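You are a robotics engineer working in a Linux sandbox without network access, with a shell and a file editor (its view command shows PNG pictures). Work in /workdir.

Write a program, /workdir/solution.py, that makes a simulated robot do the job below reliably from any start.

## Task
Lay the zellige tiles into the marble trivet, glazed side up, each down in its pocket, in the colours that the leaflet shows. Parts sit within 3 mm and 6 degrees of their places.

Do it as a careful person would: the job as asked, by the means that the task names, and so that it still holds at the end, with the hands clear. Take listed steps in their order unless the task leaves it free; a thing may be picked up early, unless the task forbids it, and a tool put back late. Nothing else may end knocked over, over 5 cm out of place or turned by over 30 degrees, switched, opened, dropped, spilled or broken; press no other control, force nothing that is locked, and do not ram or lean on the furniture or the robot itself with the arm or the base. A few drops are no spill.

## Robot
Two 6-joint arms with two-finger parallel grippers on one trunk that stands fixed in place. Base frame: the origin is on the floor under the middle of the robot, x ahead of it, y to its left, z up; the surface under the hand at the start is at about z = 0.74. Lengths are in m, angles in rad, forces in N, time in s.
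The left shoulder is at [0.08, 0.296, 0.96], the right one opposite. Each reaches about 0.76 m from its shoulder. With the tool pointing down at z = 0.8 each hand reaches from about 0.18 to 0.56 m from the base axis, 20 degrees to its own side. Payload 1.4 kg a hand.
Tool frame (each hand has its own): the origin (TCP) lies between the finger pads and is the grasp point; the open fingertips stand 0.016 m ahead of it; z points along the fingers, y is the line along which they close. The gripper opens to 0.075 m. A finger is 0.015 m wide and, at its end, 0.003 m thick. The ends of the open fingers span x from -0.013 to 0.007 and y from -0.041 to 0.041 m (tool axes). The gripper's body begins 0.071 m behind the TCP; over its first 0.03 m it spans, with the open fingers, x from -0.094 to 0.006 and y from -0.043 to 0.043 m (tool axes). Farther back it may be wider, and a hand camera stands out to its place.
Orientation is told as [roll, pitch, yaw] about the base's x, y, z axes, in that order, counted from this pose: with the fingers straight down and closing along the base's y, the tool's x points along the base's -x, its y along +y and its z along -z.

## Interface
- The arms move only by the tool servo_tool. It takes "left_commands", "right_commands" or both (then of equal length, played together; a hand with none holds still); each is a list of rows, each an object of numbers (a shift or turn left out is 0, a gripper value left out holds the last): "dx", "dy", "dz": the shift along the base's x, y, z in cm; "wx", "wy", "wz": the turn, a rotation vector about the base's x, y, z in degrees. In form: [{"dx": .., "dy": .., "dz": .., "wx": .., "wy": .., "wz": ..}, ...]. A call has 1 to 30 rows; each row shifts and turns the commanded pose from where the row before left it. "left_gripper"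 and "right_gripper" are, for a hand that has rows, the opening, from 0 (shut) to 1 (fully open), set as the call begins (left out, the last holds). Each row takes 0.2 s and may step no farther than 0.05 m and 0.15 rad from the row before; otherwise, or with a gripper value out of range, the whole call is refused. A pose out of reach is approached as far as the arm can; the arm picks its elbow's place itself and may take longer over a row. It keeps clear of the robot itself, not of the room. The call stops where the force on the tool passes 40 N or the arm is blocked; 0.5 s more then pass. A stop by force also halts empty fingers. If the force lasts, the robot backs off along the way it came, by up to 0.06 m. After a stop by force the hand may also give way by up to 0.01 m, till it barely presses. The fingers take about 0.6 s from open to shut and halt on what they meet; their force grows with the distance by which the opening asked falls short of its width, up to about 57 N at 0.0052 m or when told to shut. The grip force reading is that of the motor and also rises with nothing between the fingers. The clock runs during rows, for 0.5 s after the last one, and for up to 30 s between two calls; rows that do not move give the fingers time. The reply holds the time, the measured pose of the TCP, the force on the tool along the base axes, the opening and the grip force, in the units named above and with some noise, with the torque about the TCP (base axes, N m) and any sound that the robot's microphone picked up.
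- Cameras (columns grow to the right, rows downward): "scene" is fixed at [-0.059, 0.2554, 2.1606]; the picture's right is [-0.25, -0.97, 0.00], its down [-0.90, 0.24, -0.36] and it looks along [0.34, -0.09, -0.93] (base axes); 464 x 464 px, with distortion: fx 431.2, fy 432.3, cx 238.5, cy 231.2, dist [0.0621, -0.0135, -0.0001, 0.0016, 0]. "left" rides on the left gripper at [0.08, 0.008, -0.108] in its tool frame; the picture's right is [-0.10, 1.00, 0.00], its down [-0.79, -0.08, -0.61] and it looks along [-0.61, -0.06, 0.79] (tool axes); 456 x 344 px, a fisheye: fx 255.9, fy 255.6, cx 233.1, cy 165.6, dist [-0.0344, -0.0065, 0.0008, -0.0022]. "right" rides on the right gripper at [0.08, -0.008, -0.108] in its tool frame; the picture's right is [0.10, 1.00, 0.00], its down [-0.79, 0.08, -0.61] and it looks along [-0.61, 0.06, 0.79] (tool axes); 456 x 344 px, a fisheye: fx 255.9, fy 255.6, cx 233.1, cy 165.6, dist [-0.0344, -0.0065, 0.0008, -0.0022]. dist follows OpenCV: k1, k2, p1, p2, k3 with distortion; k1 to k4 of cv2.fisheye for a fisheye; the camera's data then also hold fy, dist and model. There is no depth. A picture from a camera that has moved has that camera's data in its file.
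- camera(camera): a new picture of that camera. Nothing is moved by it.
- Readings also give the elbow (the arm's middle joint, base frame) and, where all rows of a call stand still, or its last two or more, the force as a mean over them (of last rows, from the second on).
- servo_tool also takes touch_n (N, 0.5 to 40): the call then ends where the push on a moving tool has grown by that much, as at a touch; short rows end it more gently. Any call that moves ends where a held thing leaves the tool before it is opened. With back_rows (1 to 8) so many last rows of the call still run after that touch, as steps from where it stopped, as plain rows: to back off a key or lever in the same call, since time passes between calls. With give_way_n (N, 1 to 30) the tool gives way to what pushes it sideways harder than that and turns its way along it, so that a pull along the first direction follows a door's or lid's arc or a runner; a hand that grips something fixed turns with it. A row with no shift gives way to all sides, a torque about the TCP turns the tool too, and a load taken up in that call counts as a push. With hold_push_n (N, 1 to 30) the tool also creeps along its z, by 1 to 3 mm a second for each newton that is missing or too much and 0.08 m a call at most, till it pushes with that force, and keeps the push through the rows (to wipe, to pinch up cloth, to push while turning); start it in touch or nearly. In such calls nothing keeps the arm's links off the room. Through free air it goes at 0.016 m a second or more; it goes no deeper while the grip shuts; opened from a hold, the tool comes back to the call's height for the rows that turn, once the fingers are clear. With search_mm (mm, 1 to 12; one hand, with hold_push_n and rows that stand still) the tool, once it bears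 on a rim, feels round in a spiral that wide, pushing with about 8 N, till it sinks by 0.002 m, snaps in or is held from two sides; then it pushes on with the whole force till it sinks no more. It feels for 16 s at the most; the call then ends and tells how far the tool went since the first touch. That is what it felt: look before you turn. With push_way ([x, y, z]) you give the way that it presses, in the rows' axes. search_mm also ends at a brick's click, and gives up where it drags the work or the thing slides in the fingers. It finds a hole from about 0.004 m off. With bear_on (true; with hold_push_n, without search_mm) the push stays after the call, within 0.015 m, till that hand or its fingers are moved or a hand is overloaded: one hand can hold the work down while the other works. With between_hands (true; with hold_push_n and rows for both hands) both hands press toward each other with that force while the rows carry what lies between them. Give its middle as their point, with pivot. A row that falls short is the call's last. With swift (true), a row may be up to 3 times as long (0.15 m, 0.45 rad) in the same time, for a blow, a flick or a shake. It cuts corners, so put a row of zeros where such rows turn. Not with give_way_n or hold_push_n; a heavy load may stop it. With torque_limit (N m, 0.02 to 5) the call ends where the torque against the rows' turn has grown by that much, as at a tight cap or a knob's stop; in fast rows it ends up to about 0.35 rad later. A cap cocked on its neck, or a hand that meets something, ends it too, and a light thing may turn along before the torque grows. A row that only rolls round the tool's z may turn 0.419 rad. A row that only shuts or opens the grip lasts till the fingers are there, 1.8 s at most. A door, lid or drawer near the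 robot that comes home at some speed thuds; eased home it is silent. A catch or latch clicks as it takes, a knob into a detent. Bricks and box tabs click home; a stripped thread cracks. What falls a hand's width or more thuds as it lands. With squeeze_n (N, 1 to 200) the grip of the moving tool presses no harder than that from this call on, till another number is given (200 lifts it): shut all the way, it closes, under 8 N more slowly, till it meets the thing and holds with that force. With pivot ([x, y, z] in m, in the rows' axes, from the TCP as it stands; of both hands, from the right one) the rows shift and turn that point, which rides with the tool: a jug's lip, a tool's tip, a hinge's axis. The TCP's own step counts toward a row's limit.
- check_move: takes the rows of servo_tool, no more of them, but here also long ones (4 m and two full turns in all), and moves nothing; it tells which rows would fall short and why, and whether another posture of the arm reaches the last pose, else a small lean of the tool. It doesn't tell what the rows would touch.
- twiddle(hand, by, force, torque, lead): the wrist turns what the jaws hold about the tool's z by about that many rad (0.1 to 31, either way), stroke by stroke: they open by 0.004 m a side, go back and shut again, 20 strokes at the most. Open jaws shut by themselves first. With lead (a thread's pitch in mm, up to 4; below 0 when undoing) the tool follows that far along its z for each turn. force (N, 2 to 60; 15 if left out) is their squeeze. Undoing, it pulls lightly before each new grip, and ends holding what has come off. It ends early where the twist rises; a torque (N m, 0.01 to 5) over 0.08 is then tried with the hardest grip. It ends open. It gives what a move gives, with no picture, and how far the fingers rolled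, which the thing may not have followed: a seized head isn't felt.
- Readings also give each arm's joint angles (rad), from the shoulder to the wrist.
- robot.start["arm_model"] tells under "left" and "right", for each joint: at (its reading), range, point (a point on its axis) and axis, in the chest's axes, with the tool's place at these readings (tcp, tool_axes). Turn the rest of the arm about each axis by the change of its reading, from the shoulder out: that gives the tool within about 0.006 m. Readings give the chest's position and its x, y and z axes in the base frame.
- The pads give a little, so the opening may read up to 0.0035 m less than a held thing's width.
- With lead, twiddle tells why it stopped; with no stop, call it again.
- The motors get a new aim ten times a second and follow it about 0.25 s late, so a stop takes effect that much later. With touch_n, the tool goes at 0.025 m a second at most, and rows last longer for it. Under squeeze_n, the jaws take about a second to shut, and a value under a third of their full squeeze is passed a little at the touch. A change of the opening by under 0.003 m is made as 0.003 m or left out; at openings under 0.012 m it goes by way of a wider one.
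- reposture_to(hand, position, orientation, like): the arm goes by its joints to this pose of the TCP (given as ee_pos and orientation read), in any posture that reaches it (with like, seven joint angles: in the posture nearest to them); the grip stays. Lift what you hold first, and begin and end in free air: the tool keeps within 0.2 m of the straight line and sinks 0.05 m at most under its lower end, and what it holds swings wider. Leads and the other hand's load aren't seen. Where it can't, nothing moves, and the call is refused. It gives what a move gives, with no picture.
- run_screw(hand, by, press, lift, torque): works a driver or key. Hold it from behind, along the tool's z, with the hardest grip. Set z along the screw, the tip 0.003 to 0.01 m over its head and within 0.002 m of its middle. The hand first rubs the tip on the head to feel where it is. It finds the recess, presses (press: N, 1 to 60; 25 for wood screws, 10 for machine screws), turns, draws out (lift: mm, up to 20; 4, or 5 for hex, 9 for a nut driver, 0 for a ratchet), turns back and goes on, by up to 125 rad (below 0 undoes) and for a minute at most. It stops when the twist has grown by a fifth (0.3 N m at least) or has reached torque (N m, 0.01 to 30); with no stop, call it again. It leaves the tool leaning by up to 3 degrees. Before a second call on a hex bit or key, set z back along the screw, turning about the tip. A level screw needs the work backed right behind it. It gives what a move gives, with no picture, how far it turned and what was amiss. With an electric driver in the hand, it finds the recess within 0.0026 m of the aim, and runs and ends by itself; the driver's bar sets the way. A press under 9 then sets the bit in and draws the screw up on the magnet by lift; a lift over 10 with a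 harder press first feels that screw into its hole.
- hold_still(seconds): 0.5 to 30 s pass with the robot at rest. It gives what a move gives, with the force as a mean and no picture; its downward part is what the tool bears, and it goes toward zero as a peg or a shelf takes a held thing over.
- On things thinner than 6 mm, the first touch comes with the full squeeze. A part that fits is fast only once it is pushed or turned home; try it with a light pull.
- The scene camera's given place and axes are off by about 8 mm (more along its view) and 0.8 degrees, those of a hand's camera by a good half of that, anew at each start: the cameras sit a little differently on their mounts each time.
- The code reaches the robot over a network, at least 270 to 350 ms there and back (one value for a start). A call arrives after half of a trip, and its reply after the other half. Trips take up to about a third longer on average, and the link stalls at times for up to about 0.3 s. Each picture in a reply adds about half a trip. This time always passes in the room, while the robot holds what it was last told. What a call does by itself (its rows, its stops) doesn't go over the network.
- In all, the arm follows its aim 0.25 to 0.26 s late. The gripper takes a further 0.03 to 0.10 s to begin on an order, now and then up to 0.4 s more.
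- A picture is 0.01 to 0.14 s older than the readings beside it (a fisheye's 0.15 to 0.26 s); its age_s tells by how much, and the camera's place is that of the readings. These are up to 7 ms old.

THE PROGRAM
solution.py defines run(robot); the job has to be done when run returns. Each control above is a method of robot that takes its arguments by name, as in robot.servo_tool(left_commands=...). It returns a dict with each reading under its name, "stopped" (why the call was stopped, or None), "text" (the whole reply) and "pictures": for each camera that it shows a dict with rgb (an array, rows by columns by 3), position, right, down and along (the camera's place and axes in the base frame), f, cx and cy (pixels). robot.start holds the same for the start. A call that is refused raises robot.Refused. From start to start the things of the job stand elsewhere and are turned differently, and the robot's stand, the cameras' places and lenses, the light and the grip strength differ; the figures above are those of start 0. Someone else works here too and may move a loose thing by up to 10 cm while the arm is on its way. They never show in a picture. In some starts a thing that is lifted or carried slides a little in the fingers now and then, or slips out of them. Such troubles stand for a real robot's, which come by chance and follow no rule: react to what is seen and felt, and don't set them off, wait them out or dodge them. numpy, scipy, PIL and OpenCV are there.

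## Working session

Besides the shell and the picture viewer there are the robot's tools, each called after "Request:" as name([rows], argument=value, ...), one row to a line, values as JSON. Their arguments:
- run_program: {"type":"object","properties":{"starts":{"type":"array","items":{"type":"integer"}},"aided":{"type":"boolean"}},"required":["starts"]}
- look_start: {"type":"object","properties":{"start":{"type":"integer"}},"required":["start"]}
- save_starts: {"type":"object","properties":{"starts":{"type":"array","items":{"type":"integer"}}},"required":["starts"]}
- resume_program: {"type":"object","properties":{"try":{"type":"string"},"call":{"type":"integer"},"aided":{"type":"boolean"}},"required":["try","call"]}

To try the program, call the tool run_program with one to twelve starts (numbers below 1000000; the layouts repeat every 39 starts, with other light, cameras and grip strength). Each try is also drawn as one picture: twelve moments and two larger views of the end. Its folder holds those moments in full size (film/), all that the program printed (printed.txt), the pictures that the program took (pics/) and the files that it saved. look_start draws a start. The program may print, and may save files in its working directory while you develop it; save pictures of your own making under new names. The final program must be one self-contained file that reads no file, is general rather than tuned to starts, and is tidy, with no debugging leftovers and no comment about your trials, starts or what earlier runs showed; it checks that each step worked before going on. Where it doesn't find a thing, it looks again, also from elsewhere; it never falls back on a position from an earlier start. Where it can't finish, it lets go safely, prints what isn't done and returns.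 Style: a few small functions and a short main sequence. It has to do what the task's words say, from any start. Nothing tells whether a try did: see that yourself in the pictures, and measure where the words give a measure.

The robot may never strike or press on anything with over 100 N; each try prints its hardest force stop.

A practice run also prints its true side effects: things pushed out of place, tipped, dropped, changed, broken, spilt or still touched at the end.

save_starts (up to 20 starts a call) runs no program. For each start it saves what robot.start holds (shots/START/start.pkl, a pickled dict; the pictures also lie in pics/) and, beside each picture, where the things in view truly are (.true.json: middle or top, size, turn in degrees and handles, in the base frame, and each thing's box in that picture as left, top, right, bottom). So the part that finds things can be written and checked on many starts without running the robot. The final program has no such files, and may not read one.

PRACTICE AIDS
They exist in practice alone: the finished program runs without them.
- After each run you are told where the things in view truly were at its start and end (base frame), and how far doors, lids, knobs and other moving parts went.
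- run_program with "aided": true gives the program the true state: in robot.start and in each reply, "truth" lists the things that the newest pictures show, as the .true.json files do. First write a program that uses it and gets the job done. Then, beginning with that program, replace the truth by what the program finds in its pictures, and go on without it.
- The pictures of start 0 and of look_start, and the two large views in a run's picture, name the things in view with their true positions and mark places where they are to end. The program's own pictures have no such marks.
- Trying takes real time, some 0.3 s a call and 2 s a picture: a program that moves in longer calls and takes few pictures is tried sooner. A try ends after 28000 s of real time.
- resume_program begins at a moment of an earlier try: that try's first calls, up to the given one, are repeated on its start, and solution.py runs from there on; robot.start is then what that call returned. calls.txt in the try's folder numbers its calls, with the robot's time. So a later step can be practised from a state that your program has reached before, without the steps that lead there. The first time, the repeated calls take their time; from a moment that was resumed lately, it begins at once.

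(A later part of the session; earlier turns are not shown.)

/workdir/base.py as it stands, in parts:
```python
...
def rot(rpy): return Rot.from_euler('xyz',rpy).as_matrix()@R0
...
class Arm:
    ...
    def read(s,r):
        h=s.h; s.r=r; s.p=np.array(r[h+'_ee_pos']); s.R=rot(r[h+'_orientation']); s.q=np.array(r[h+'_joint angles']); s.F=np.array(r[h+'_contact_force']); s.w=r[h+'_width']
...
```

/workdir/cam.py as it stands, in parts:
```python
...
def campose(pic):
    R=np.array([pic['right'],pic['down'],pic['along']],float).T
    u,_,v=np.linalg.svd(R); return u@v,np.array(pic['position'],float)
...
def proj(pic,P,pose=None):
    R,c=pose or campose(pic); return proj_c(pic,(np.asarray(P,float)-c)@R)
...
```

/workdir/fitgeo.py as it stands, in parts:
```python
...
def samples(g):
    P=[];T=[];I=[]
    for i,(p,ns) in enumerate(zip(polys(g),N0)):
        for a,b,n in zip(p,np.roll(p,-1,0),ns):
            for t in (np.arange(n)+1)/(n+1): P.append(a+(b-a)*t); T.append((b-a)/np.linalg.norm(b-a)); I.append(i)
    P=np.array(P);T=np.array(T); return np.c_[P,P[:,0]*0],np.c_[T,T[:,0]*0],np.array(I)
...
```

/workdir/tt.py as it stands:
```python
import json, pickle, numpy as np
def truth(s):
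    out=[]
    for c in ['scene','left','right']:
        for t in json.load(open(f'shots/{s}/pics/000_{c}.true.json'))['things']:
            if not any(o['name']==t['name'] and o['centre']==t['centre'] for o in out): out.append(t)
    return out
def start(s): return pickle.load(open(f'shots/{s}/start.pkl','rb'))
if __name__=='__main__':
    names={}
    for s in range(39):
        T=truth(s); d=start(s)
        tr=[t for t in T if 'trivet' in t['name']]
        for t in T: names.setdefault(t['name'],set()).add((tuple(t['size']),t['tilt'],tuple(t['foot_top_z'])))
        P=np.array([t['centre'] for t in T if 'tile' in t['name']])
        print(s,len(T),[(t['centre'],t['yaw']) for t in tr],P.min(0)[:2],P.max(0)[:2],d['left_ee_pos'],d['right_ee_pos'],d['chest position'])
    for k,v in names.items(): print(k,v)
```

View /workdir/v/a.png

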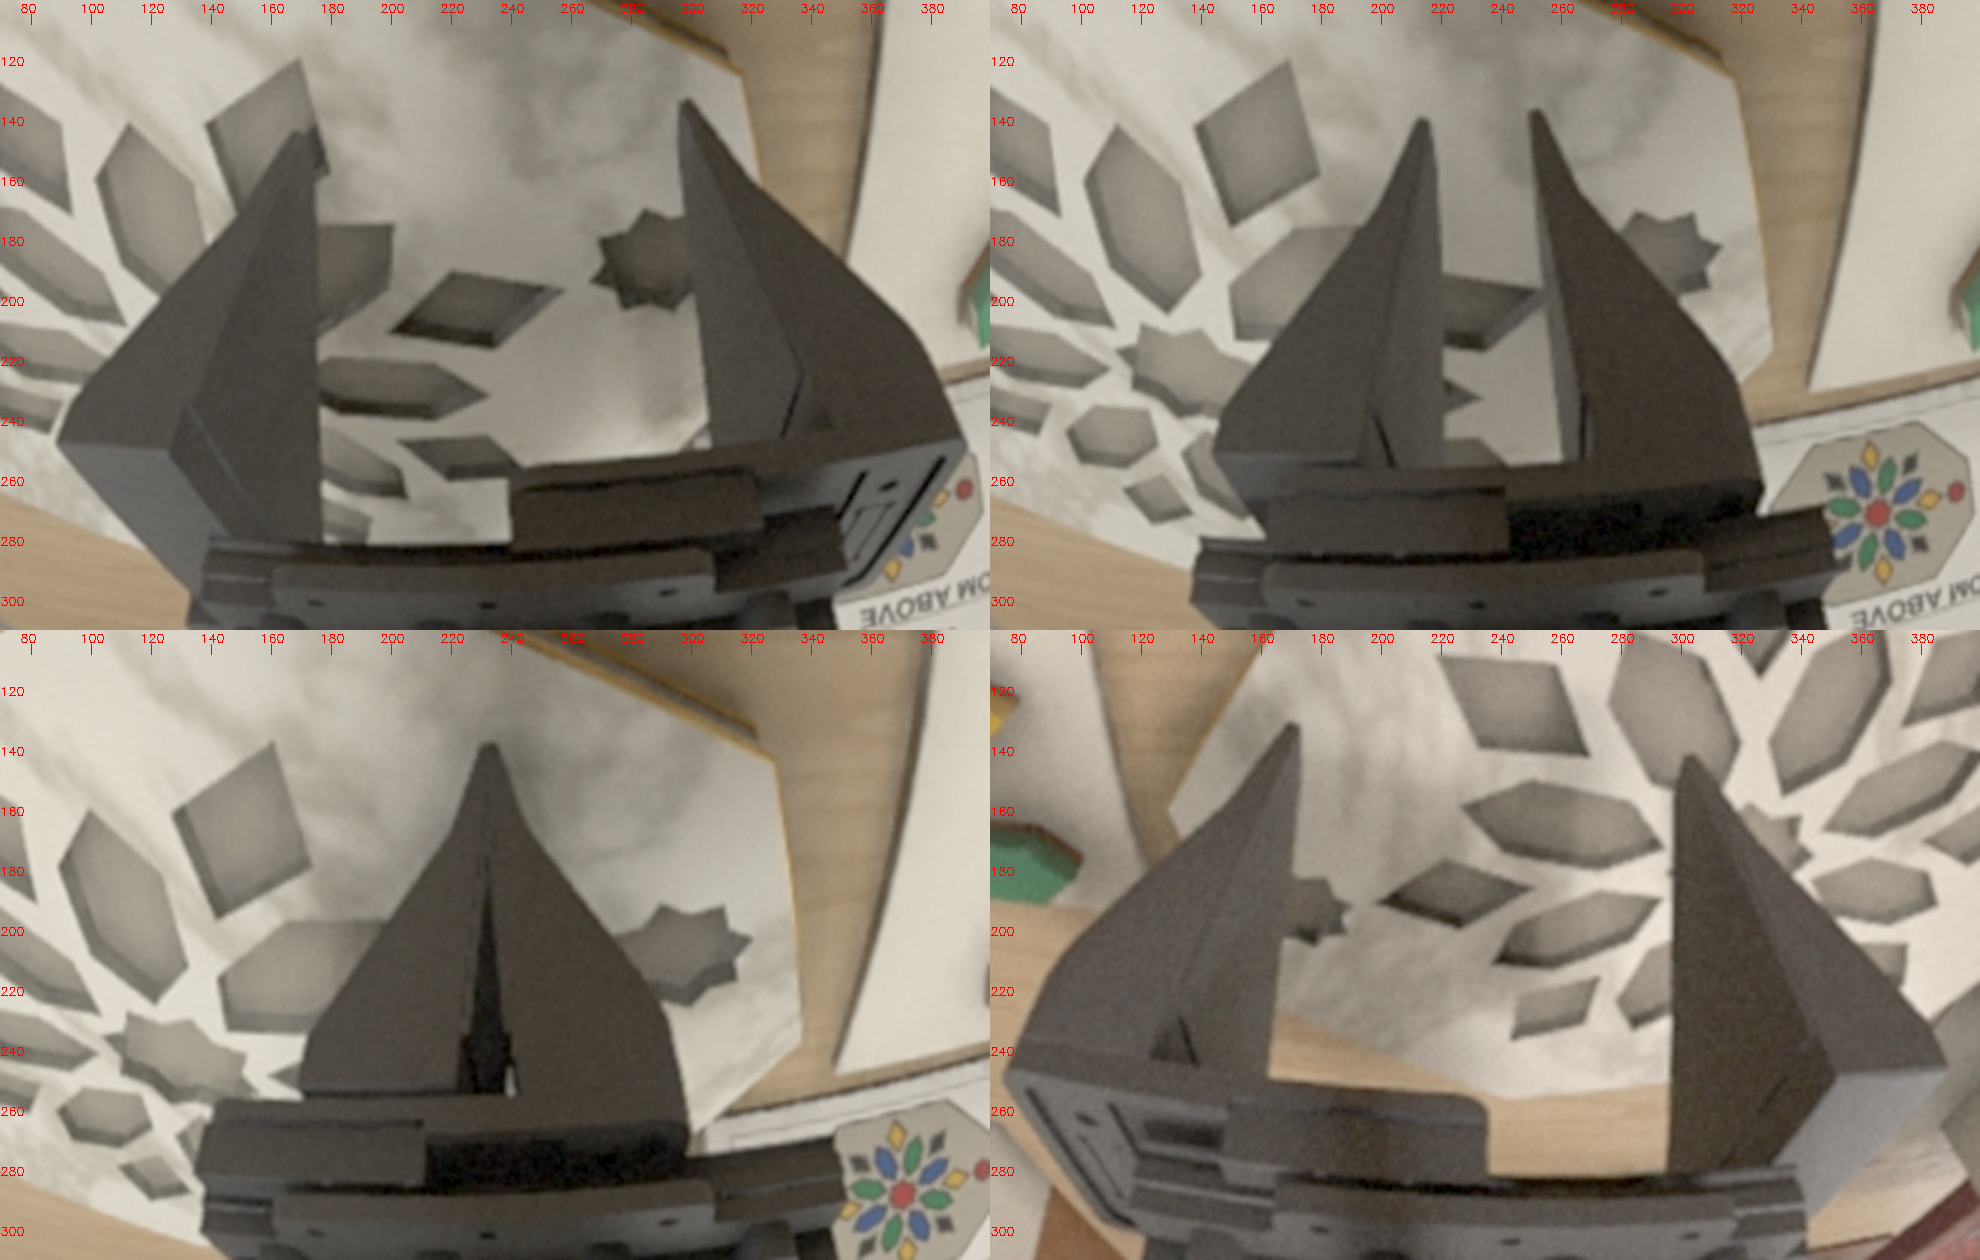

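```bash
cd /workdir; cat > fitfing.py <<'E'
from cam import *
import pickle, sys
from tt import start
from base import rot
from scipy.optimize import least_squares
from scipy.ndimage import map_coordinates, gaussian_filter
import fitgeo
np.set_printoptions(precision=2,suppress=True,linewidth=170)
def nominal(h):
    s=1 if h=='left' else -1
    c=np.array([.08,.008*s,-.108]); z=-c/np.linalg.norm(c); z=np.array([-.6096,-.06*s,.7904]); x=np.cross([0,0,1.],z); x=-x/np.linalg.norm(x)
    return np.array([x,np.cross(z,x),z]).T,c
# outer A,B,C (x,y) at z=15,0,-30 ; inner D,E (x,y) at z=8,-30; tip x
g0=np.array([6.5,2.8, 6.5,6, 6.5,18, -13,0, -50,0, 6.])
def fingers(g,w):
    P=[];T=[];N=[]
    A,B,C,D,E=[np.r_[g[2*i:2*i+2],z]*1e-3 for i,z in enumerate((14,0,-30,10,-25))]
    t0,t1=np.array([g[10],.6,16])*1e-3,np.array([g[10],1.8,16])*1e-3
    for a,b,n,out in ((A,B,8,[0,1,0]),(B,C,14,[0,1,0]),(D,E,20,[0,-1,0]),(t0,t1,3,[0,0,1])):
        for s in (1,-1):
            if out[1]<0 and w<.01: continue
            m=np.array([1,s,1]); P+=list((np.linspace(a,b,n)+[0,w/2,0])*m); T+=[(b-a)/np.linalg.norm(b-a)*m]*n; N+=[out*m]*n
    return np.array(P),np.array(T),np.array(N,float)
def frame(pic,pose,P,T,N):
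    u=proj(pic,P,pose); t=proj(pic,P+T*1e-4,pose)-u; t/=np.linalg.norm(t,axis=1)[:,None]
    n=np.c_[t[:,1],-t[:,0]]; n*=np.sign((n*(proj(pic,P+N*1e-4,pose)-u)).sum(1))[:,None]; return u,t,n
def search(pic,pose,P,T,N,reach):
    gray=pic['gray']; u,t,n=frame(pic,pose,P,T,N)
    s=np.arange(-reach-1,reach+1.01,.5); q=u[:,None]+n[:,None]*s[:,None]; v=map_coordinates(gray,[q[...,1],q[...,0]],order=1)
    d=v[:,2:]-v[:,:-2]; j=d[:,1:-1].argmax(1)+1; r=np.arange(len(j)); a,b,c=d[r,j-1],d[r,j],d[r,j+1]
    off=s[j+1]+.25*(a-c)/np.minimum(a-2*b+c,-1e-6)
    return u+n*off[:,None],n,(b>8)&(b>=a)&(b>=c)
def coarse(pic,pose,g,w):
    P,T,N=fingers(g,w); u,t,n=frame(pic,pose,P,T,N); r=np.arange(-12,12.1,1.)*1e-3
    G=np.stack(np.meshgrid(r,r,r[::2]),-1).reshape(-1,3)@pose[0].T
    u=proj(pic,P[None]-G[:,None],pose); f=lambda q:map_coordinates(pic['gray'],[q[...,1],q[...,0]],order=1)
    sc=np.clip(np.log((f(u+2*n)+10)/(f(u-2*n)+10)),-.5,.7).mean(1); return G[sc.argmax()],sc.max()
mv=fitgeo.mv
if __name__=='__main__':
    groups=[]
    for run in ('010_start2','010_start8'):
        L=[e for e in pickle.load(open(f'runs/{run}/log.pkl','rb')) if e[0]=='cam']
        for h in ('left','right'): groups.append((h,[(e[1],w) for e,w in zip([e for e in L if e[2]==h],(.075,.05625,.0375,.01875,0,0))],[e[3] for e in L if e[2]==h][-1]))
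    for s in range(39):
        for h in ('left','right'): groups.append((h,[(start(s)['pictures'][h],.075)],None))
    for h,ps,_ in groups:
        for p,w in ps: p['gray']=gaussian_filter(p['rgb'].astype(float).mean(2),.6)
    d=start(0); print(rot(d['left_orientation']).T@campose(d['pictures']['left'])[0]*100,nominal('left')[0]*100)
    g=g0.copy(); X=np.zeros((len(groups),6)); sig=np.r_[[.006]*3,[.004]*3]
    for it,reach in enumerate((5,3,2,2,1.5)):
        if it in (0,2):
            for k,(h,ps,_) in enumerate(groups): X[k]=np.r_[0,0,0,coarse(ps[0][0],nominal(h),g,.075)[0]]
        M=[[search(p,mv(nominal(h),X[k]),*fingers(g,w),reach) for p,w in ps] for k,(h,ps,_) in enumerate(groups)]
        def f(x):
            F={w:fingers(x[:11],w)[0] for w in (.075,.05625,.0375,.01875,0)}; o=[]
            for k,(h,ps,_) in enumerate(groups):
                y=x[11+6*k:17+6*k]; o+=[((proj(p,F[w],mv(nominal(h),y))-m)*n).sum(1)*ok for (p,w),(m,n,ok) in zip(ps,M[k])]+[y/sig*.3]
            return np.concatenate(o)
        sizes=[sum(len(m[0]) for m in Mk)+6 for Mk in M]; S=np.zeros((sum(sizes),11+6*len(groups)),bool); S[:,:11]=1; r0=0
        for k,n in enumerate(sizes): S[r0:r0+n,11+6*k:17+6*k]=1; r0+=n
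        r=least_squares(f,np.r_[g,X.ravel()],jac_sparsity=S,loss='soft_l1',f_scale=.4,x_scale=np.r_[np.ones(11),np.tile(sig/3,len(groups))],max_nfev=30,tr_options=dict(atol=1e-9,btol=1e-9))
        g=r.x[:11]; X=r.x[11:].reshape(-1,6); print(g,np.median(abs(r.fun[r.fun!=0])),'mean',X.mean(0)*1e3,'sd',X.std(0)*1e3)
    print(X[:4]*1e3); print(X[[8,9,20,21]]*1e3)
    P,T,I=fitgeo.samples(fitgeo.g0)
    for k,(h,ps,rd) in enumerate(groups[:4]):
        p=ps[-1][0]; Rt=Rot.from_euler('z',-78,degrees=True).as_matrix(); ct=np.array([.51,.03 if k<2 else -.02,.76]); R,c=campose(p); pose=(Rt.T@R,Rt.T@(c-ct))
        best=None
        for dx in np.stack(np.meshgrid(*[np.arange(-12,13,6)*1e-3]*3),-1).reshape(-1,3):
            m,n,ok=fitgeo.search(p,(pose[0],pose[1]+dx),P,T,3)
            if best is None or ok.sum()>best[0]: best=ok.sum(),dx
        pose=(pose[0],pose[1]+best[1])
        for reach in (7,5,3,2,2):
            m,n,ok=fitgeo.search(p,pose,P,T,reach); r=least_squares(lambda x:((proj(p,P,mv(pose,x))-m)*n).sum(1)[ok],np.zeros(6),loss='cauchy',f_scale=reach/4); pose=mv(pose,r.x)
        Rm,cm=mv(nominal(h),X[k]); Rtool=pose[0]@Rm.T; tcp=pose[1]-Rtool@cm
        print(h,np.median(abs(r.fun)),'tcp height',tcp[2]*1e3,'true-read',(Rt@tcp+ct-rd[h+'_ee_pos'])*1e3,np.degrees(Rot.from_matrix(Rt@Rtool@rot(rd[h+'_orientation']).T).as_rotvec()),rd['stopped'] is not None)
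E
time python3 fitfing.py
```

```text
[[ -9.56 -78.67 -60.99]
 [ 99.54  -7.67  -5.7 ]
 [ -0.19 -61.26  79.04]] [[ -9.8  -78.66 -60.96]
 [ 99.52  -7.74  -6.  ]
 [ -0.   -61.25  79.04]]
[  7.86   4.6    8.31   6.63   8.68  18.47 -22.34   0.06 -51.73   1.96  11.97] 0.17048246728965832 mean [-2.93  1.14 -2.41 -0.1  -0.36 13.44] sd [11.74  7.13 10.7   3.56  2.89  4.14]
[  7.5    4.72   8.28   6.59   9.02  18.18 -21.48   0.39 -50.91   2.04  11.51] 0.15595534162955144 mean [-2.64  1.01 -1.92 -0.14 -0.27 13.64] sd [7.72 7.16 5.44 3.76 2.44 4.15]
[  7.27   4.66   7.95   6.59   8.69  18.15 -21.48   0.38 -51.02   2.05  11.49] 0.15542313157916232 mean [-1.55  0.59 -0.69 -0.07 -0.17 12.91] sd [8.12 6.08 5.95 3.57 2.87 4.53]
[  7.23   4.76   8.08   6.56   8.83  18.14 -21.83   0.44 -50.9    1.98  11.42] 0.14876138823775437 mean [-2.3   1.08 -1.28 -0.1  -0.3  13.24] sd [7.07 5.56 5.45 3.66 2.67 4.68]
[  7.24   4.76   8.13   6.54   8.85  18.14 -21.91   0.44 -51.27   2.04  11.29] 0.14327104052765346 mean [-2.36  1.21 -1.33 -0.09 -0.31 13.32] sd [7.42 5.76 7.49 3.74 2.4  4.87]
[[ -2.25  -0.24  -3.21   4.1   -0.51   9.27]
 [ -0.07  14.38   7.12  -0.81  -1.66  10.84]
 [-17.59   1.36  -8.84   4.51  -1.53   6.49]
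 [ 19.72   0.77  44.79   8.88  -5.17 -11.12]]
[[ -2.14   0.35   0.66   4.15   0.02   9.22]
 [  0.08  10.1    5.39  -0.17  -1.87  11.04]
 [-14.94   1.21  -3.01   4.7   -0.55   6.38]
 [ -1.47  -6.22   2.83  -5.64  -3.81  16.15]]
left 0.08543936241857328 tcp height 30.22809634272926 true-read [ 2.02  3.27 13.93] [-0.11  1.26 -2.26] True
right 0.10142979380263346 tcp height 54.69664426584764 true-read [-1.49  3.76 14.  ] [-0.2  -2.72 -2.25] False
left 0.08495020728652555 tcp height 30.369414108725554 true-read [-0.07 -2.2  13.87] [ 0.04 -2.63  4.87] True
right 0.10679613111011853 tcp height 3.5332472370560724 true-read [ 21.83  15.44 -21.57] [1.46 1.08 0.59] False
real	0m29.073s
user	0m27.521s
sys	0m1.649s
```

```bash
cd /workdir; python3 - <<'E'
s=open('fitfing.py').read()
s=s.replace("g0=np.array([6.5,2.8, 6.5,6, 6.5,18, -13,0, -50,0, 6.])","g0=np.array([6.,2.8, 8,6.5, 8.8,18, -22,0.4, -51,2, 5.,-13])")
s=s.replace("enumerate((14,0,-30,10,-25))","enumerate((13,g[11],-43,-3,-38))")
s=s.replace("x[:11]","x[:12]").replace("x[11+6*k:17+6*k]","x[12+6*k:18+6*k]").replace("sum(sizes),11+","sum(sizes),12+").replace("S[:,:11]","S[:,:12]").replace("11+6*k:17+6*k","12+6*k:18+6*k").replace("np.ones(11)","np.ones(12)").replace("r.x[11:]","r.x[12:]")
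s=s.replace("coarse(ps[0][0],nominal(h),g,.075)","coarse(ps[0][0],nominal(h),g,.075)").replace("groups[:4]):","groups[:3]):").replace("groups.append((h,[(e[1],w) for e,w in zip([e for e in L if e[2]==h],(.075,.05625,.0375,.01875,0,0))],[e[3] for e in L if e[2]==h][-1]))","groups+=[(h,[(e[1],w) for e,w in zip([e for e in L if e[2]==h],(.075,.05625,.0375,.01875,0,0))],[e[3] for e in L if e[2]==h][-1])][:int(run=='010_start2' or h=='left')]")
s=s.replace("print(X[:4]*1e3); print(X[[8,9,20,21]]*1e3)","print(X[:3]*1e3); print(X[[7,8,19]]*1e3); print(X[3:5]*1e3); print(np.median(X[3::2],0)*1e3,np.median(X[4::2],0)*1e3, np.percentile(abs(X),[68,95,100],axis=0)*1e3)")
open('fitfing.py','w').write(s)
E
time python3 fitfing.py | tail -n +6
```

```text
[  7.17   2.61   8.3    6.5    8.8   18.13 -21.1    0.32 -50.97   2.06   6.18 -13.61] 0.14780439997979467 mean [-2.51  0.2  -1.7  -0.2  -0.11  0.62] sd [6.75 4.91 6.67 3.89 2.08 4.5 ]
[  7.33   2.57   8.26   6.52   8.76  18.36 -21.21   0.29 -51.85   2.2    6.51 -13.19] 0.1390132869312076 mean [-2.6   0.45 -1.7  -0.2  -0.12  1.04] sd [7.14 4.95 6.93 3.89 2.05 4.51]
[  7.25   2.59   8.31   6.56   8.82  18.21 -21.09   0.31 -51.21   2.09   6.38 -13.59] 0.13569557892665413 mean [-2.61  0.34 -1.82 -0.19 -0.13  0.84] sd [6.86 4.89 6.28 3.87 2.08 4.47]
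[  7.32   2.61   8.24   6.54   8.72  18.5  -21.35   0.3  -51.99   2.2    6.65 -12.97] 0.1366819741722488 mean [-2.57  0.48 -1.76 -0.2  -0.12  1.26] sd [6.8  4.91 6.58 3.87 2.08 4.49]
[  7.35   2.6    8.23   6.55   8.71  18.52 -21.18   0.26 -52.02   2.21   6.69 -12.91] 0.12987737790793208 mean [-2.62  0.48 -1.74 -0.2  -0.12  1.28] sd [6.61 4.82 6.38 3.87 2.07 4.49]
[[ -0.99   0.51  -3.15   4.03  -0.42  -3.26]
 [ -0.96  10.5    7.25  -0.43  -1.7   -1.51]
 [-16.63  -1.69  -8.87   4.85  -1.46  -5.92]]
[[ -2.     0.57  -3.82   4.25  -0.55  -3.48]
 [ -0.72   9.04   6.32   0.02  -1.83  -1.7 ]
 [-16.3   -2.61 -10.22   5.22  -1.56  -6.23]]
[[-4.19  0.47 -4.65  1.94  1.16 -4.7 ]
 [ 3.9   4.42  2.69  2.4  -0.01  1.38]]
[-6.26 -0.17 -5.54  0.41 -0.15  1.9 ] [ 2.3  -0.1   3.06  0.32 -0.03  1.71] [[ 7.34  4.    6.78  4.36  2.    4.74]
 [14.09 10.5  12.77  7.66  4.1   9.04]
 [16.67 15.56 15.29 10.39  6.11 14.29]]
left 0.08543936241857328 tcp height 17.753860119935503 true-read [1.67 3.28 1.45] [-0.04  1.22 -2.25] True
right 0.10142979380263346 tcp height 42.052489881639374 true-read [-0.84  3.8   1.35] [-0.25 -2.5  -2.24] False
left 0.08495020728652555 tcp height 17.70673753520091 true-read [ 0.41 -2.14  1.21] [ 0.09 -2.45  4.87] True
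real	0m26.935s
user	0m25.716s
sys	0m1.403s
```

```bash
cd /workdir; mkdir -p src; cat > src/a_geometry.py <<'E'
"""Lays the zellige tiles into the marble trivet, step by step as the leaflet shows."""
import itertools

import cv2
import numpy as np
from scipy.ndimage import map_coordinates
from scipy.optimize import least_squares
from scipy.spatial.transform import Rotation

MM = 1e-3
DEG = np.pi / 180


# ---------------------------------------------------------------- poses (4 x 4 matrices)

def pose(position=(0, 0, 0), turn=(0, 0, 0)):
    """A pose from a position and a rotation vector or matrix."""
    T = np.eye(4)
    T[:3, :3] = turn if np.shape(turn) == (3, 3) else cv2.Rodrigues(np.array(turn, float))[0]
    T[:3, 3] = position
    return T


def level(position, yaw):
    return pose(position, (0, 0, yaw))


def inv(T):
    return pose(-T[:3, :3].T @ T[:3, 3], T[:3, :3].T)


def apply(T, points):
    return np.asarray(points) @ T[:3, :3].T + T[:3, 3]


def shifted(T, x=0.0, y=0.0, z=0.0):
    return pose((x, y, z)) @ T


def stepped(T, step):
    """T shifted by step[:3] and turned about its origin by step[3:], both in the outer axes."""
    return pose(T[:3, 3] + step[:3], pose(turn=step[3:])[:3, :3] @ T[:3, :3])


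def step_to(A, B):
    return np.r_[B[:3, 3] - A[:3, 3], Rotation.from_matrix(B[:3, :3] @ A[:3, :3].T).as_rotvec()]


def yaw_of(T):
    return np.arctan2(T[1, 0], T[0, 0])


def tilt_of(T):
    return np.arccos(np.clip(T[2, 2], -1, 1))


def apart(A, B):
    return np.hypot(*(A[:2, 3] - B[:2, 3]))


def wrap(angle, period=2 * np.pi):
    return (angle + period / 2) % period - period / 2


DOWN = pose(turn=np.diag([-1.0, 1.0, -1.0]))


def tool_pose(position, yaw=0.0, lean=0.0, side=0.0):
    """Fingers down; they lean forward about the closing line and sideways across it."""
    return level(position, yaw) @ pose(turn=(0, -lean, 0)) @ pose(turn=(side, 0, 0)) @ DOWN


# ---------------------------------------------------------------- the arm's links

UPPER_ARM, FOREARM, FOREARM_BEND = 0.264, np.hypot(0.245, 0.06), np.arctan2(0.06, 0.245)
WRIST, TCP_AHEAD, TCP_ASIDE = 0.074, 0.1663, 0.044


def joints_for(side, T):
    """Joint angles (in one sense for both arms) for a tool pose, and the reach left over in m."""
    centre = T[:3, 3] - TCP_AHEAD * T[:3, 2] - TCP_ASIDE * T[:3, 0] - (0.06, 0.3 * side, 0.96)
    swing = np.arctan2(centre[1], centre[0])
    c, s = np.cos(swing), np.sin(swing)
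    x, _, z = (np.array([[c, s, 0], [-s, c, 0], [0, 0, 1]]) @ T[:3, :3]).T
    pitch = np.arctan2(z[0], z[2]) % (2 * np.pi)
    out = np.hypot(centre[0], centre[1]) - 0.02 - WRIST * np.sin(pitch)
    up = centre[2] - WRIST * np.cos(pitch)
    span = np.hypot(out, up)
    elbow = np.arccos(np.clip((span**2 - UPPER_ARM**2 - FOREARM**2) / (2 * UPPER_ARM * FOREARM), -1, 1))
    shoulder = np.arctan2(out, up) - np.arctan2(FOREARM * np.sin(elbow), UPPER_ARM + FOREARM * np.cos(elbow))
    elbow += FOREARM_BEND
    c, s = np.cos(pitch), np.sin(pitch)
    roll = np.arctan2(x[1] * (s * z[0] + c * z[2]) - z[1] * (s * x[0] + c * x[2]), c * x[0] - s * x[2])
    angles = np.array([swing, shoulder, elbow, pitch - shoulder - elbow, np.arcsin(np.clip(z[1], -1, 1)), roll])
    return angles, UPPER_ARM + FOREARM - span


def tool_for(side, q):
    T = level((0.06, 0.3 * side, 0.96), q[0]) @ pose((0.02, 0, 0), (0, q[1], 0))
    T = T @ pose((0, 0, UPPER_ARM), (0, q[2], 0)) @ pose((-0.06, 0, 0.245), (0, q[3], 0))
    return T @ pose((0, 0, WRIST), (-q[4], 0, 0)) @ pose(turn=(0, 0, q[5])) @ pose((TCP_ASIDE, 0, TCP_AHEAD))


# ---------------------------------------------------------------- the trivet and its tiles

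TABLE_Z, TRIVET_Z = 0.74, 0.76


def star(tip):
    angles = np.arange(16) * np.pi / 8
    return np.c_[np.cos(angles), np.sin(angles)] * np.tile([tip, 0.7654 * tip], 8)[:, None]


def grown(polygon, by):
    """An anticlockwise polygon with each side moved outward."""
    along = np.roll(polygon, -1, 0) - polygon
    out = along[:, ::-1] * (1, -1) / np.linalg.norm(along, axis=1)[:, None]
    before = np.roll(out, 1, 0)
    return polygon + by * (out + before) / (1 + (out * before).sum(1))[:, None]


def lifted(polygon, z=0.0):
    return np.c_[polygon, np.full(len(polygon), z)]


OUTLINE = {"large star": star(27 * MM), "small star": star(20 * MM),
           "petal": np.array([(34, 0), (16, 15), (-16, 15), (-34, 0), (-16, -15), (16, -15)]) * MM,
           "diamond": np.array([(27, 0), (0, 17), (-27, 0), (0, -17)]) * MM}
SYMMETRY = {"large star": np.pi / 4, "small star": np.pi / 4, "petal": np.pi, "diamond": np.pi}
RIM = np.array([(185, 50), (97, 138), (-97, 138), (-185, 50), (-185, -50), (-97, -138), (97, -138), (185, -50)]) * MM

# The leaflet's steps: shape, colour, and the pockets' distance from the middle and angles from the long axis.
LEAFLET = [("large star", "red", 0.0, [0]),
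           ("petal", "blue", 64 * MM, [22.5, 112.5, 202.5, 292.5]),
           ("petal", "green", 64 * MM, [67.5, 157.5, 247.5, 337.5]),
           ("diamond", "yellow", 99 * MM, [0, 90, 180, 270]),
           ("diamond", "black", 99 * MM, [45, 135, 225, 315]),
           ("small star", "red", 154 * MM, [0, 180])]


class Pocket:
    def __init__(self, shape, colour, radius, angle):
        self.shape, self.colour, self.filled = shape, colour, False
        self.name = f"{colour} {shape} at {angle} degrees"
        self.place = level((0, 0, 0), angle * DEG) @ pose((radius, 0, 0))
        self.outline = apply(self.place, lifted(grown(OUTLINE[shape], 0.42 * MM)))


def all_pockets():
    return [Pocket(shape, colour, radius, a) for shape, colour, radius, angles in LEAFLET for a in angles]
E
cat > src/b_vision.py <<'E'


# ---------------------------------------------------------------- pictures and edge fitting

class View:
    """One picture, with the camera's pose as it was read."""

    def __init__(self, picture):
        self.lens = picture
        self.rgb = cv2.GaussianBlur(np.asarray(picture["rgb"], np.float32), (0, 0), 0.6)
        self.grey = self.rgb.mean(2)
        u, _, v = np.linalg.svd(np.array([picture["right"], picture["down"], picture["along"]], float).T)
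        self.camera = pose(picture["position"], u @ v)
        self.free = np.ones(self.grey.shape, np.uint8)
        self.free[[0, 1, -2, -1]] = self.free[:, [0, 1, -2, -1]] = 0

    def pixels(self, points):
        """Where points given in the camera's frame appear."""
        x, y, z = np.moveaxis(points, -1, 0)
        k, r = self.lens["dist"], np.hypot(x, y) + 1e-12
        if self.lens["model"] == "fisheye":
            a = np.minimum(np.arctan2(r, z), 1.3)
            scale = a * (1 + a**2 * (k[0] + a**2 * (k[1] + a**2 * (k[2] + a**2 * k[3])))) / r
        else:
            a = np.minimum(r / np.maximum(z, 1e-6), 1.2)
            scale = a * (1 + a**2 * (k[0] + a**2 * (k[1] + a**2 * k[4]))) / r
        return np.stack([self.lens["f"] * x * scale + self.lens["cx"], self.lens["fy"] * y * scale + self.lens["cy"]], -1)

    def shows(self, uv):
        return sample(self.free, uv, 0) > 0

    def from_above(self, image, area, z, cell):
        """The image laid out on a level plane (rows along x, columns along y), and which cells it shows."""
        x, y = np.meshgrid(np.arange(area[0], area[1], cell), np.arange(area[2], area[3], cell), indexing="ij")
        uv = self.pixels(apply(inv(self.camera), np.stack([x, y, np.full_like(x, z)], -1))).astype(np.float32)
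        return cv2.remap(image, uv, None, cv2.INTER_LINEAR), cv2.remap(self.free, uv, None, cv2.INTER_NEAREST) > 0


def sample(image, uv, order=1):
    return map_coordinates(image, [uv[..., 1], uv[..., 0]], order=order)


def edge_points(start, end, outward, spacing):
    """Rows of point, direction and outward direction along a straight edge."""
    start, end = np.asarray(start, float), np.asarray(end, float)
    length = np.linalg.norm(end - start)
    return [(p, (end - start) / length, outward) for p in np.linspace(start, end, max(3, int(length / spacing) + 2))[1:-1]]


def sides(polygon):
    for a, b in zip(polygon, np.roll(polygon, -1, 0)):
        yield a, b, np.cross(b - a, (0, 0, 1)) / np.linalg.norm(b - a)


def polygon_edges(polygon, spacing):
    return np.array([row for side in sides(polygon) for row in edge_points(*side, spacing)])


def edges_in_picture(view, edges, T):
    """Pixels and outward normals of the edges of a thing at pose T in the camera's frame."""
    uv, ahead, outside = (view.pixels(apply(T, edges[:, 0] + 1e-4 * d)) for d in (0, edges[:, 1], edges[:, 2]))
    normal = (ahead - uv)[:, ::-1] * (1, -1)
    normal *= (np.sign((normal * (outside - uv)).sum(1)) / np.linalg.norm(normal, axis=1))[:, None]
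    return uv, normal


def steepest_rise(image, uv, normal, reach):
    """How far along each normal the image rises most steeply, and by how much a pixel."""
    steps = np.arange(-reach - 1, reach + 1.01, 0.5)
    values = sample(image, uv[:, None] + normal[:, None] * steps[:, None])
    rise = values[:, 2:] - values[:, :-2]
    best = rise[:, 1:-1].argmax(1) + 1
    a, b, c = (rise[np.arange(len(uv)), best + k] for k in (-1, 0, 1))
    offset = steps[best + 1] + 0.25 * (a - c) / np.minimum(a - 2 * b + c, -1e-6)
    return np.clip(offset, -reach - 1, reach + 1), np.where((b >= a) & (b >= c), b, 0)


def fit_edges(view, image, edges_at, T, reaches, least_rise, prior=None):
    """Refines a pose (camera frame) till the edges lie where the image rises outward.

    prior(T) gives further residuals. Returns the pose and the share of the visible edges that fit."""
    share = 0.0
    for reach in reaches:
        edges = edges_at(T)
        uv, normal = edges_in_picture(view, edges, T)
        visible = view.shows(uv + 2 * normal) & view.shows(uv - 2 * normal)
        offset, rise = steepest_rise(image, uv, normal, reach)
        used = visible & (rise > least_rise)
        if used.sum() < 12:
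            return T, 0.0
        points, goal, normal = edges[used, 0], (uv + normal * offset[:, None])[used], normal[used]

        def misses(T):
            miss = ((view.pixels(apply(T, points)) - goal) * normal).sum(1)
            return miss if prior is None else np.r_[miss, prior(T)]

        for _ in range(4):
            miss = misses(T)
            slopes = np.array([misses(stepped(T, d)) - miss for d in 1e-5 * np.eye(6)]).T / 1e-5
            weight = 1 / (1 + (miss / (0.25 * reach)) ** 2)
            weight[len(points):] = 1
            T = stepped(T, -np.linalg.solve(slopes.T * weight @ slopes + np.eye(6), slopes.T * weight @ miss))
        share = (abs(misses(T)[:len(points)]) < 0.8).sum() / visible.sum()
    return T, share


# ---------------------------------------------------------------- the hand in its own camera

def nominal_mount(side):
    along = np.array([-0.6096, -0.0592 * side, 0.7905])
    right = np.cross(along, (0, 0, 1))
    right /= np.linalg.norm(right)
    return pose((0.08, 0.008 * side, -0.108), np.array([right, np.cross(along, right), along]).T)


FINGER_BACK = np.array([(7.35, 2.6, 11.7), (8.2, 6.55, -14.2), (8.7, 18.5, -44.3)]) * MM
FINGER_PAD = np.array([(-21.2, 0.26, -4.3), (-52.0, 2.2, -39.3)]) * MM
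FINGER_END = np.array([(6.7, 0.2, 14.7), (6.7, 2.2, 14.7)]) * MM


def finger_edges(opening):
    rows = (edge_points(*FINGER_BACK[:2], (0, 1, 0), 3 * MM) + edge_points(*FINGER_BACK[1:], (0, 1, 0), 2 * MM)
            + edge_points(*FINGER_PAD, (0, -1, 0), 2.5 * MM) + edge_points(*FINGER_END, (0, 0, 1), 0.5 * MM))
    edges = np.array(rows)
    edges[:, 0, 1] += opening / 2
    return np.r_[edges, edges * (1, -1, 1)]


def find_mount(view, side, opening):
    """The camera's true pose on the hand, from the outline of the fingers; and how well that fits."""
    edges, nominal = finger_edges(opening), inv(nominal_mount(side))
    _, normal = edges_in_picture(view, edges, nominal)
    steps = np.arange(-14, 14.1) * MM
    shifts = np.array(list(itertools.product(steps[2:-2], steps[2:-2], steps[::2])))
    uv = view.pixels(apply(nominal, edges[:, 0]) + shifts[:, None])
    contrast = np.log((sample(view.grey, uv + 2 * normal) + 10) / (sample(view.grey, uv - 2 * normal) + 10))
    guess = shifted(nominal, *shifts[contrast.clip(-0.5, 0.7).mean(1).argmax()])
    tool, share = fit_edges(view, view.grey, lambda T: edges, guess, (3, 2, 1.5, 1.5), 6,
                            lambda T: step_to(nominal, T)[3:] * 60)
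    return inv(tool), share


def hide_hand(view, mount, opening):
    """Marks the pixels that the fingers and the gripper's body cover."""
    finger = np.array([(8, -0.7, 16), (8, 3.4, 16), (-7, -0.7, 16), (-7, 3.4, 16), (8.5, 7.3, -14), (-30, 0, -14)]) * MM
    root = np.array([(8.5, 7.3, -14), (-30, 0, -14), (8.5, 0, -14), (9, 20, -44), (-58, 1.5, -44), (9, 1, -44)]) * MM
    base = np.array([(9, 20, -44), (-58, 1.5, -44), (9, 1, -44), (9, 25, -62), (9, 0, -62), (-80, 2, -62)]) * MM
    parts = [(part + (0, opening / 2, 0)) * (1, s, 1) for part in (finger, root, base) for s in (1, -1)]
    parts.append(np.array([(x, y, z) for x in (9, -90) for y in np.linspace(-48, 48, 7) for z in (-62, -90)]) * MM)
    parts.append(np.array([(x, y, z) for x in (9, -5) for y in np.linspace(-55, 55, 7) for z in (-55, -62)]) * MM)
    for part in parts:
        hull = cv2.convexHull(np.round(16 * view.pixels(apply(inv(mount), part))).astype(np.int32))
        cv2.fillConvexPoly(view.free, hull, 0, shift=4)
    rows, columns = np.indices(view.free.shape)
    view.free[(np.hypot(columns - view.lens["cx"], rows - view.lens["cy"]) > 0.97 * view.lens["f"]) | (rows > 300)] = 0


# ---------------------------------------------------------------- finding the trivet

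WORKTOP = (0.10, 0.86, -0.72, 0.74)
POCKET_EDGES = [polygon_edges(pocket.outline, 4 * MM) for pocket in all_pockets()]
RIM_EDGES = polygon_edges(lifted(RIM), 8 * MM) * np.array([1, 1, -1])[:, None]


def fit_trivet(view, T, pockets, reaches=(6, 4, 2, 1.5)):
    """The trivet's pose in the camera's frame, from the rims of its empty pockets and its own rim."""
    edges = np.concatenate([RIM_EDGES] + [e for e, pocket in zip(POCKET_EDGES, pockets) if not pocket.filled])
    return fit_edges(view, view.grey, lambda T: edges, T, reaches, 3)


def trivet_guesses(view, cell=2.5 * MM):
    """Poses (base frame) at which the pattern of dark pockets matches the picture best."""
    grey, shown = view.from_above(np.log(view.grey + 10), WORKTOP, TRIVET_Z, cell)
    shown = shown.astype(np.float32)
    mean = cv2.GaussianBlur(grey * shown, (0, 0), 6) / (cv2.GaussianBlur(shown, (0, 0), 6) + 1e-6)
    dark, half, found = np.clip(mean - grey, -0.2, 0.2) * shown, 72, []
    for yaw in np.arange(0, 45, 3) * DEG:
        pattern = np.zeros((2 * half + 1, 2 * half + 1), np.float32)
        for pocket in all_pockets()[:17]:
            corners = apply(level((0, 0, 0), yaw), pocket.outline)[:, 1::-1] / cell + half
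            cv2.fillPoly(pattern, [np.round(16 * corners).astype(np.int32)], 1, shift=4)
        score = cv2.filter2D(dark, -1, pattern - cv2.GaussianBlur(pattern, (0, 0), 6), borderType=cv2.BORDER_CONSTANT)
        i, j = np.unravel_index(score.argmax(), score.shape)
        found.append((score.max(), (WORKTOP[0] + i * cell, WORKTOP[2] + j * cell, TRIVET_Z), yaw))
    _, position, yaw = max(found)
    return [level(position, yaw + k * np.pi / 4) for k in range(4)]


def find_trivet(view, pockets):
    """The trivet's pose in the camera's frame and how well it fits, with no guess given."""
    fits = [fit_trivet(view, inv(view.camera) @ guess, pockets, (7, 5, 4, 3, 2, 1.5)) for guess in trivet_guesses(view)]
    return max(fits, key=lambda fit: fit[1])
E
cat > lib.py <<'E'
import glob as _g, os as _o
exec(''.join(open(f).read() for f in sorted(_g.glob(_o.path.dirname(_o.path.abspath(__file__))+'/src/*.py'))))
np.set_printoptions(precision=3,suppress=True,linewidth=170)
E
cat > t1.py <<'E'
from lib import *
from tt import *
import time
d=start(0)
for h,s in (('left',1),('right',-1)):
    T=pose(d[h+'_ee_pos'],Rotation.from_euler('xyz',d[h+'_orientation']).as_matrix())@DOWN@pose(turn=(.2,.3,.5)); q,_=joints_for(s,T); print(q,step_to(T,tool_for(s,q)))
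ims=[]
for s in range(0,39,2):
    d=start(s); t=[t for t in truth(s) if 'trivet' in t['name']][0]; o=[]
    for h,sd in (('left',1),('right',-1),('scene',0)):
        v=View(d['pictures'][h]); t0=time.time(); sh=0
        if sd: m,sh=find_mount(v,sd,.075); hide_hand(v,m,.075)
        T,share=find_trivet(v,all_pockets()); W=v.camera@T
        o.append(f"{h} {sh:.2f} | {share:.2f} {((W[:3,3]-t['centre']-(0,0,.01))*1e3).round()} {wrap(yaw_of(W)/DEG-t['yaw'],180):.0f}")
        if s<4 and sd: i=v.rgb.copy(); i[v.free==0]=i[v.free==0]*.5+(100,0,0); ims.append(i)
    print(s,*o,f'{time.time()-t0:.1f}s',sep='   ')
cv2.imwrite('v/a.png',np.hstack(ims)[...,::-1])
E
python3 t1.py
```

```text
[-0.168  0.377  1.377  1.698 -0.165  0.373] [ 0.  0.  0. -0. -0. -0.]
[-0.336  0.365  1.575  1.499 -0.224  0.212] [ 0. -0. -0. -0. -0.  0.]
0   left 0.95 | 1.00 [ -5.  -2. -12.] -0   right 0.85 | 0.99 [-63.   8. -19.] 7   scene 0.00 | 0.73 [10. 30. 17.] 0   0.2s
2   left 0.96 | 0.99 [13.  3. -3.] 2   right 0.86 | 0.98 [-27.  19.   4.] 3   scene 0.00 | 0.92 [-3. -1. 22.] 1   0.2s
4   left 0.97 | 0.98 [-12.  -2. -19.] 1   right 0.97 | 0.97 [ 44. -34.  22.] -2   scene 0.00 | 1.00 [-18.   8.  -2.] 0   0.2s
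6   left 0.96 | 1.00 [-9. -4. -6.] 1   right 0.70 | 0.99 [ 25. -10.   2.] -3   scene 0.00 | 0.51 [ 24. -14.  15.] -0   0.2s
8   left 0.91 | 0.99 [-18. -20. -14.] -5   right 0.86 | 0.99 [-12.  15.  17.] 2   scene 0.00 | 0.42 [-10.  24.   6.] -0   0.2s
10   left 0.95 | 0.97 [ -2.   3. -22.] -0   right 0.88 | 1.00 [-16.  10.  -3.] 3   scene 0.00 | 0.95 [ 1.  1. -5.] -0   0.2s
12   left 0.96 | 1.00 [ 14. -26.  18.] -4   right 0.68 | 0.99 [ 29. -13.   6.] -3   scene 0.00 | 1.00 [14. 22. -5.] 0   0.2s
14   left 0.95 | 1.00 [-19.   1.  -2.] -2   right 0.93 | 0.99 [-18.   4.   5.] 2   scene 0.00 | 0.43 [ 7.  6. 13.] -0   0.2s
16   left 0.97 | 1.00 [-15.  -1. -15.] -1   right 0.77 | 0.99 [ 9.  6. 14.] -3   scene 0.00 | 0.70 [-1.  2.  9.] 0   0.2s
18   left 0.97 | 0.98 [-3.  1. -9.] -2   right 0.95 | 0.97 [-26.   7.  -6.] 3   scene 0.00 | 0.67 [-13.  -4.  -0.] -1   0.2s
20   left 0.96 | 1.00 [-23.  11. -14.] -1   right 0.93 | 1.00 [-15.  -8. -18.] 2   scene 0.00 | 0.74 [12.  0. 10.] -0   0.2s
22   left 0.97 | 0.99 [12. 13.  2.] 1   right 0.84 | 0.98 [-12.   4.   7.] 0   scene 0.00 | 0.97 [12.  4.  9.] 0   0.2s
24   left 0.93 | 0.99 [ 4. -4.  1.] -0   right 0.89 | 0.99 [3. 6. 4.] 0   scene 0.00 | 0.88 [-5.  3.  8.] 0   0.2s
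26   left 0.96 | 1.00 [-4. -7. -2.] 2   right 0.88 | 1.00 [-14.   7.  13.] 2   scene 0.00 | 0.76 [ 3. -6.  2.] -0   0.2s
28   left 0.91 | 0.98 [-36.  -9. -16.] -2   right 0.93 | 1.00 [ 23. -22.   5.] -1   scene 0.00 | 1.00 [ 5. -8. -4.] 0   0.2s
30   left 0.97 | 0.98 [ 10.  10. -14.] 2   right 0.96 | 0.99 [ -6. -22.  -8.] 3   scene 0.00 | 0.85 [ 8.  7. -4.] 1   0.2s
32   left 0.95 | 1.00 [-4.  4. -5.] -3   right 0.95 | 0.99 [-16. -13. -15.] -0   scene 0.00 | 0.97 [ 1.  5. 12.] -0   0.2s
34   left 0.97 | 1.00 [ -6. -10.   1.] -4   right 0.92 | 0.98 [ 15. -10. -16.] -2   scene 0.00 | 0.98 [ 7.  9. -8.] 1   0.2s
36   left 0.96 | 0.99 [-5.  5. -4.] -1   right 0.88 | 0.99 [-4.  4.  7.] -0   scene 0.00 | 0.95 [-12.   8.  14.] -1   0.2s
38   left 0.96 | 1.00 [-6. -4. -0.] -1   right 0.68 | 1.00 [ 13. -15.  -7.] -1   scene 0.00 | 0.58 [ 3.  1. -1.] -1   0.2s[ WARN:0@16.112] global loadsave.cpp:1063 imwrite_ Unsupported depth image for selected encoder is fallbacked to CV_8U.
```

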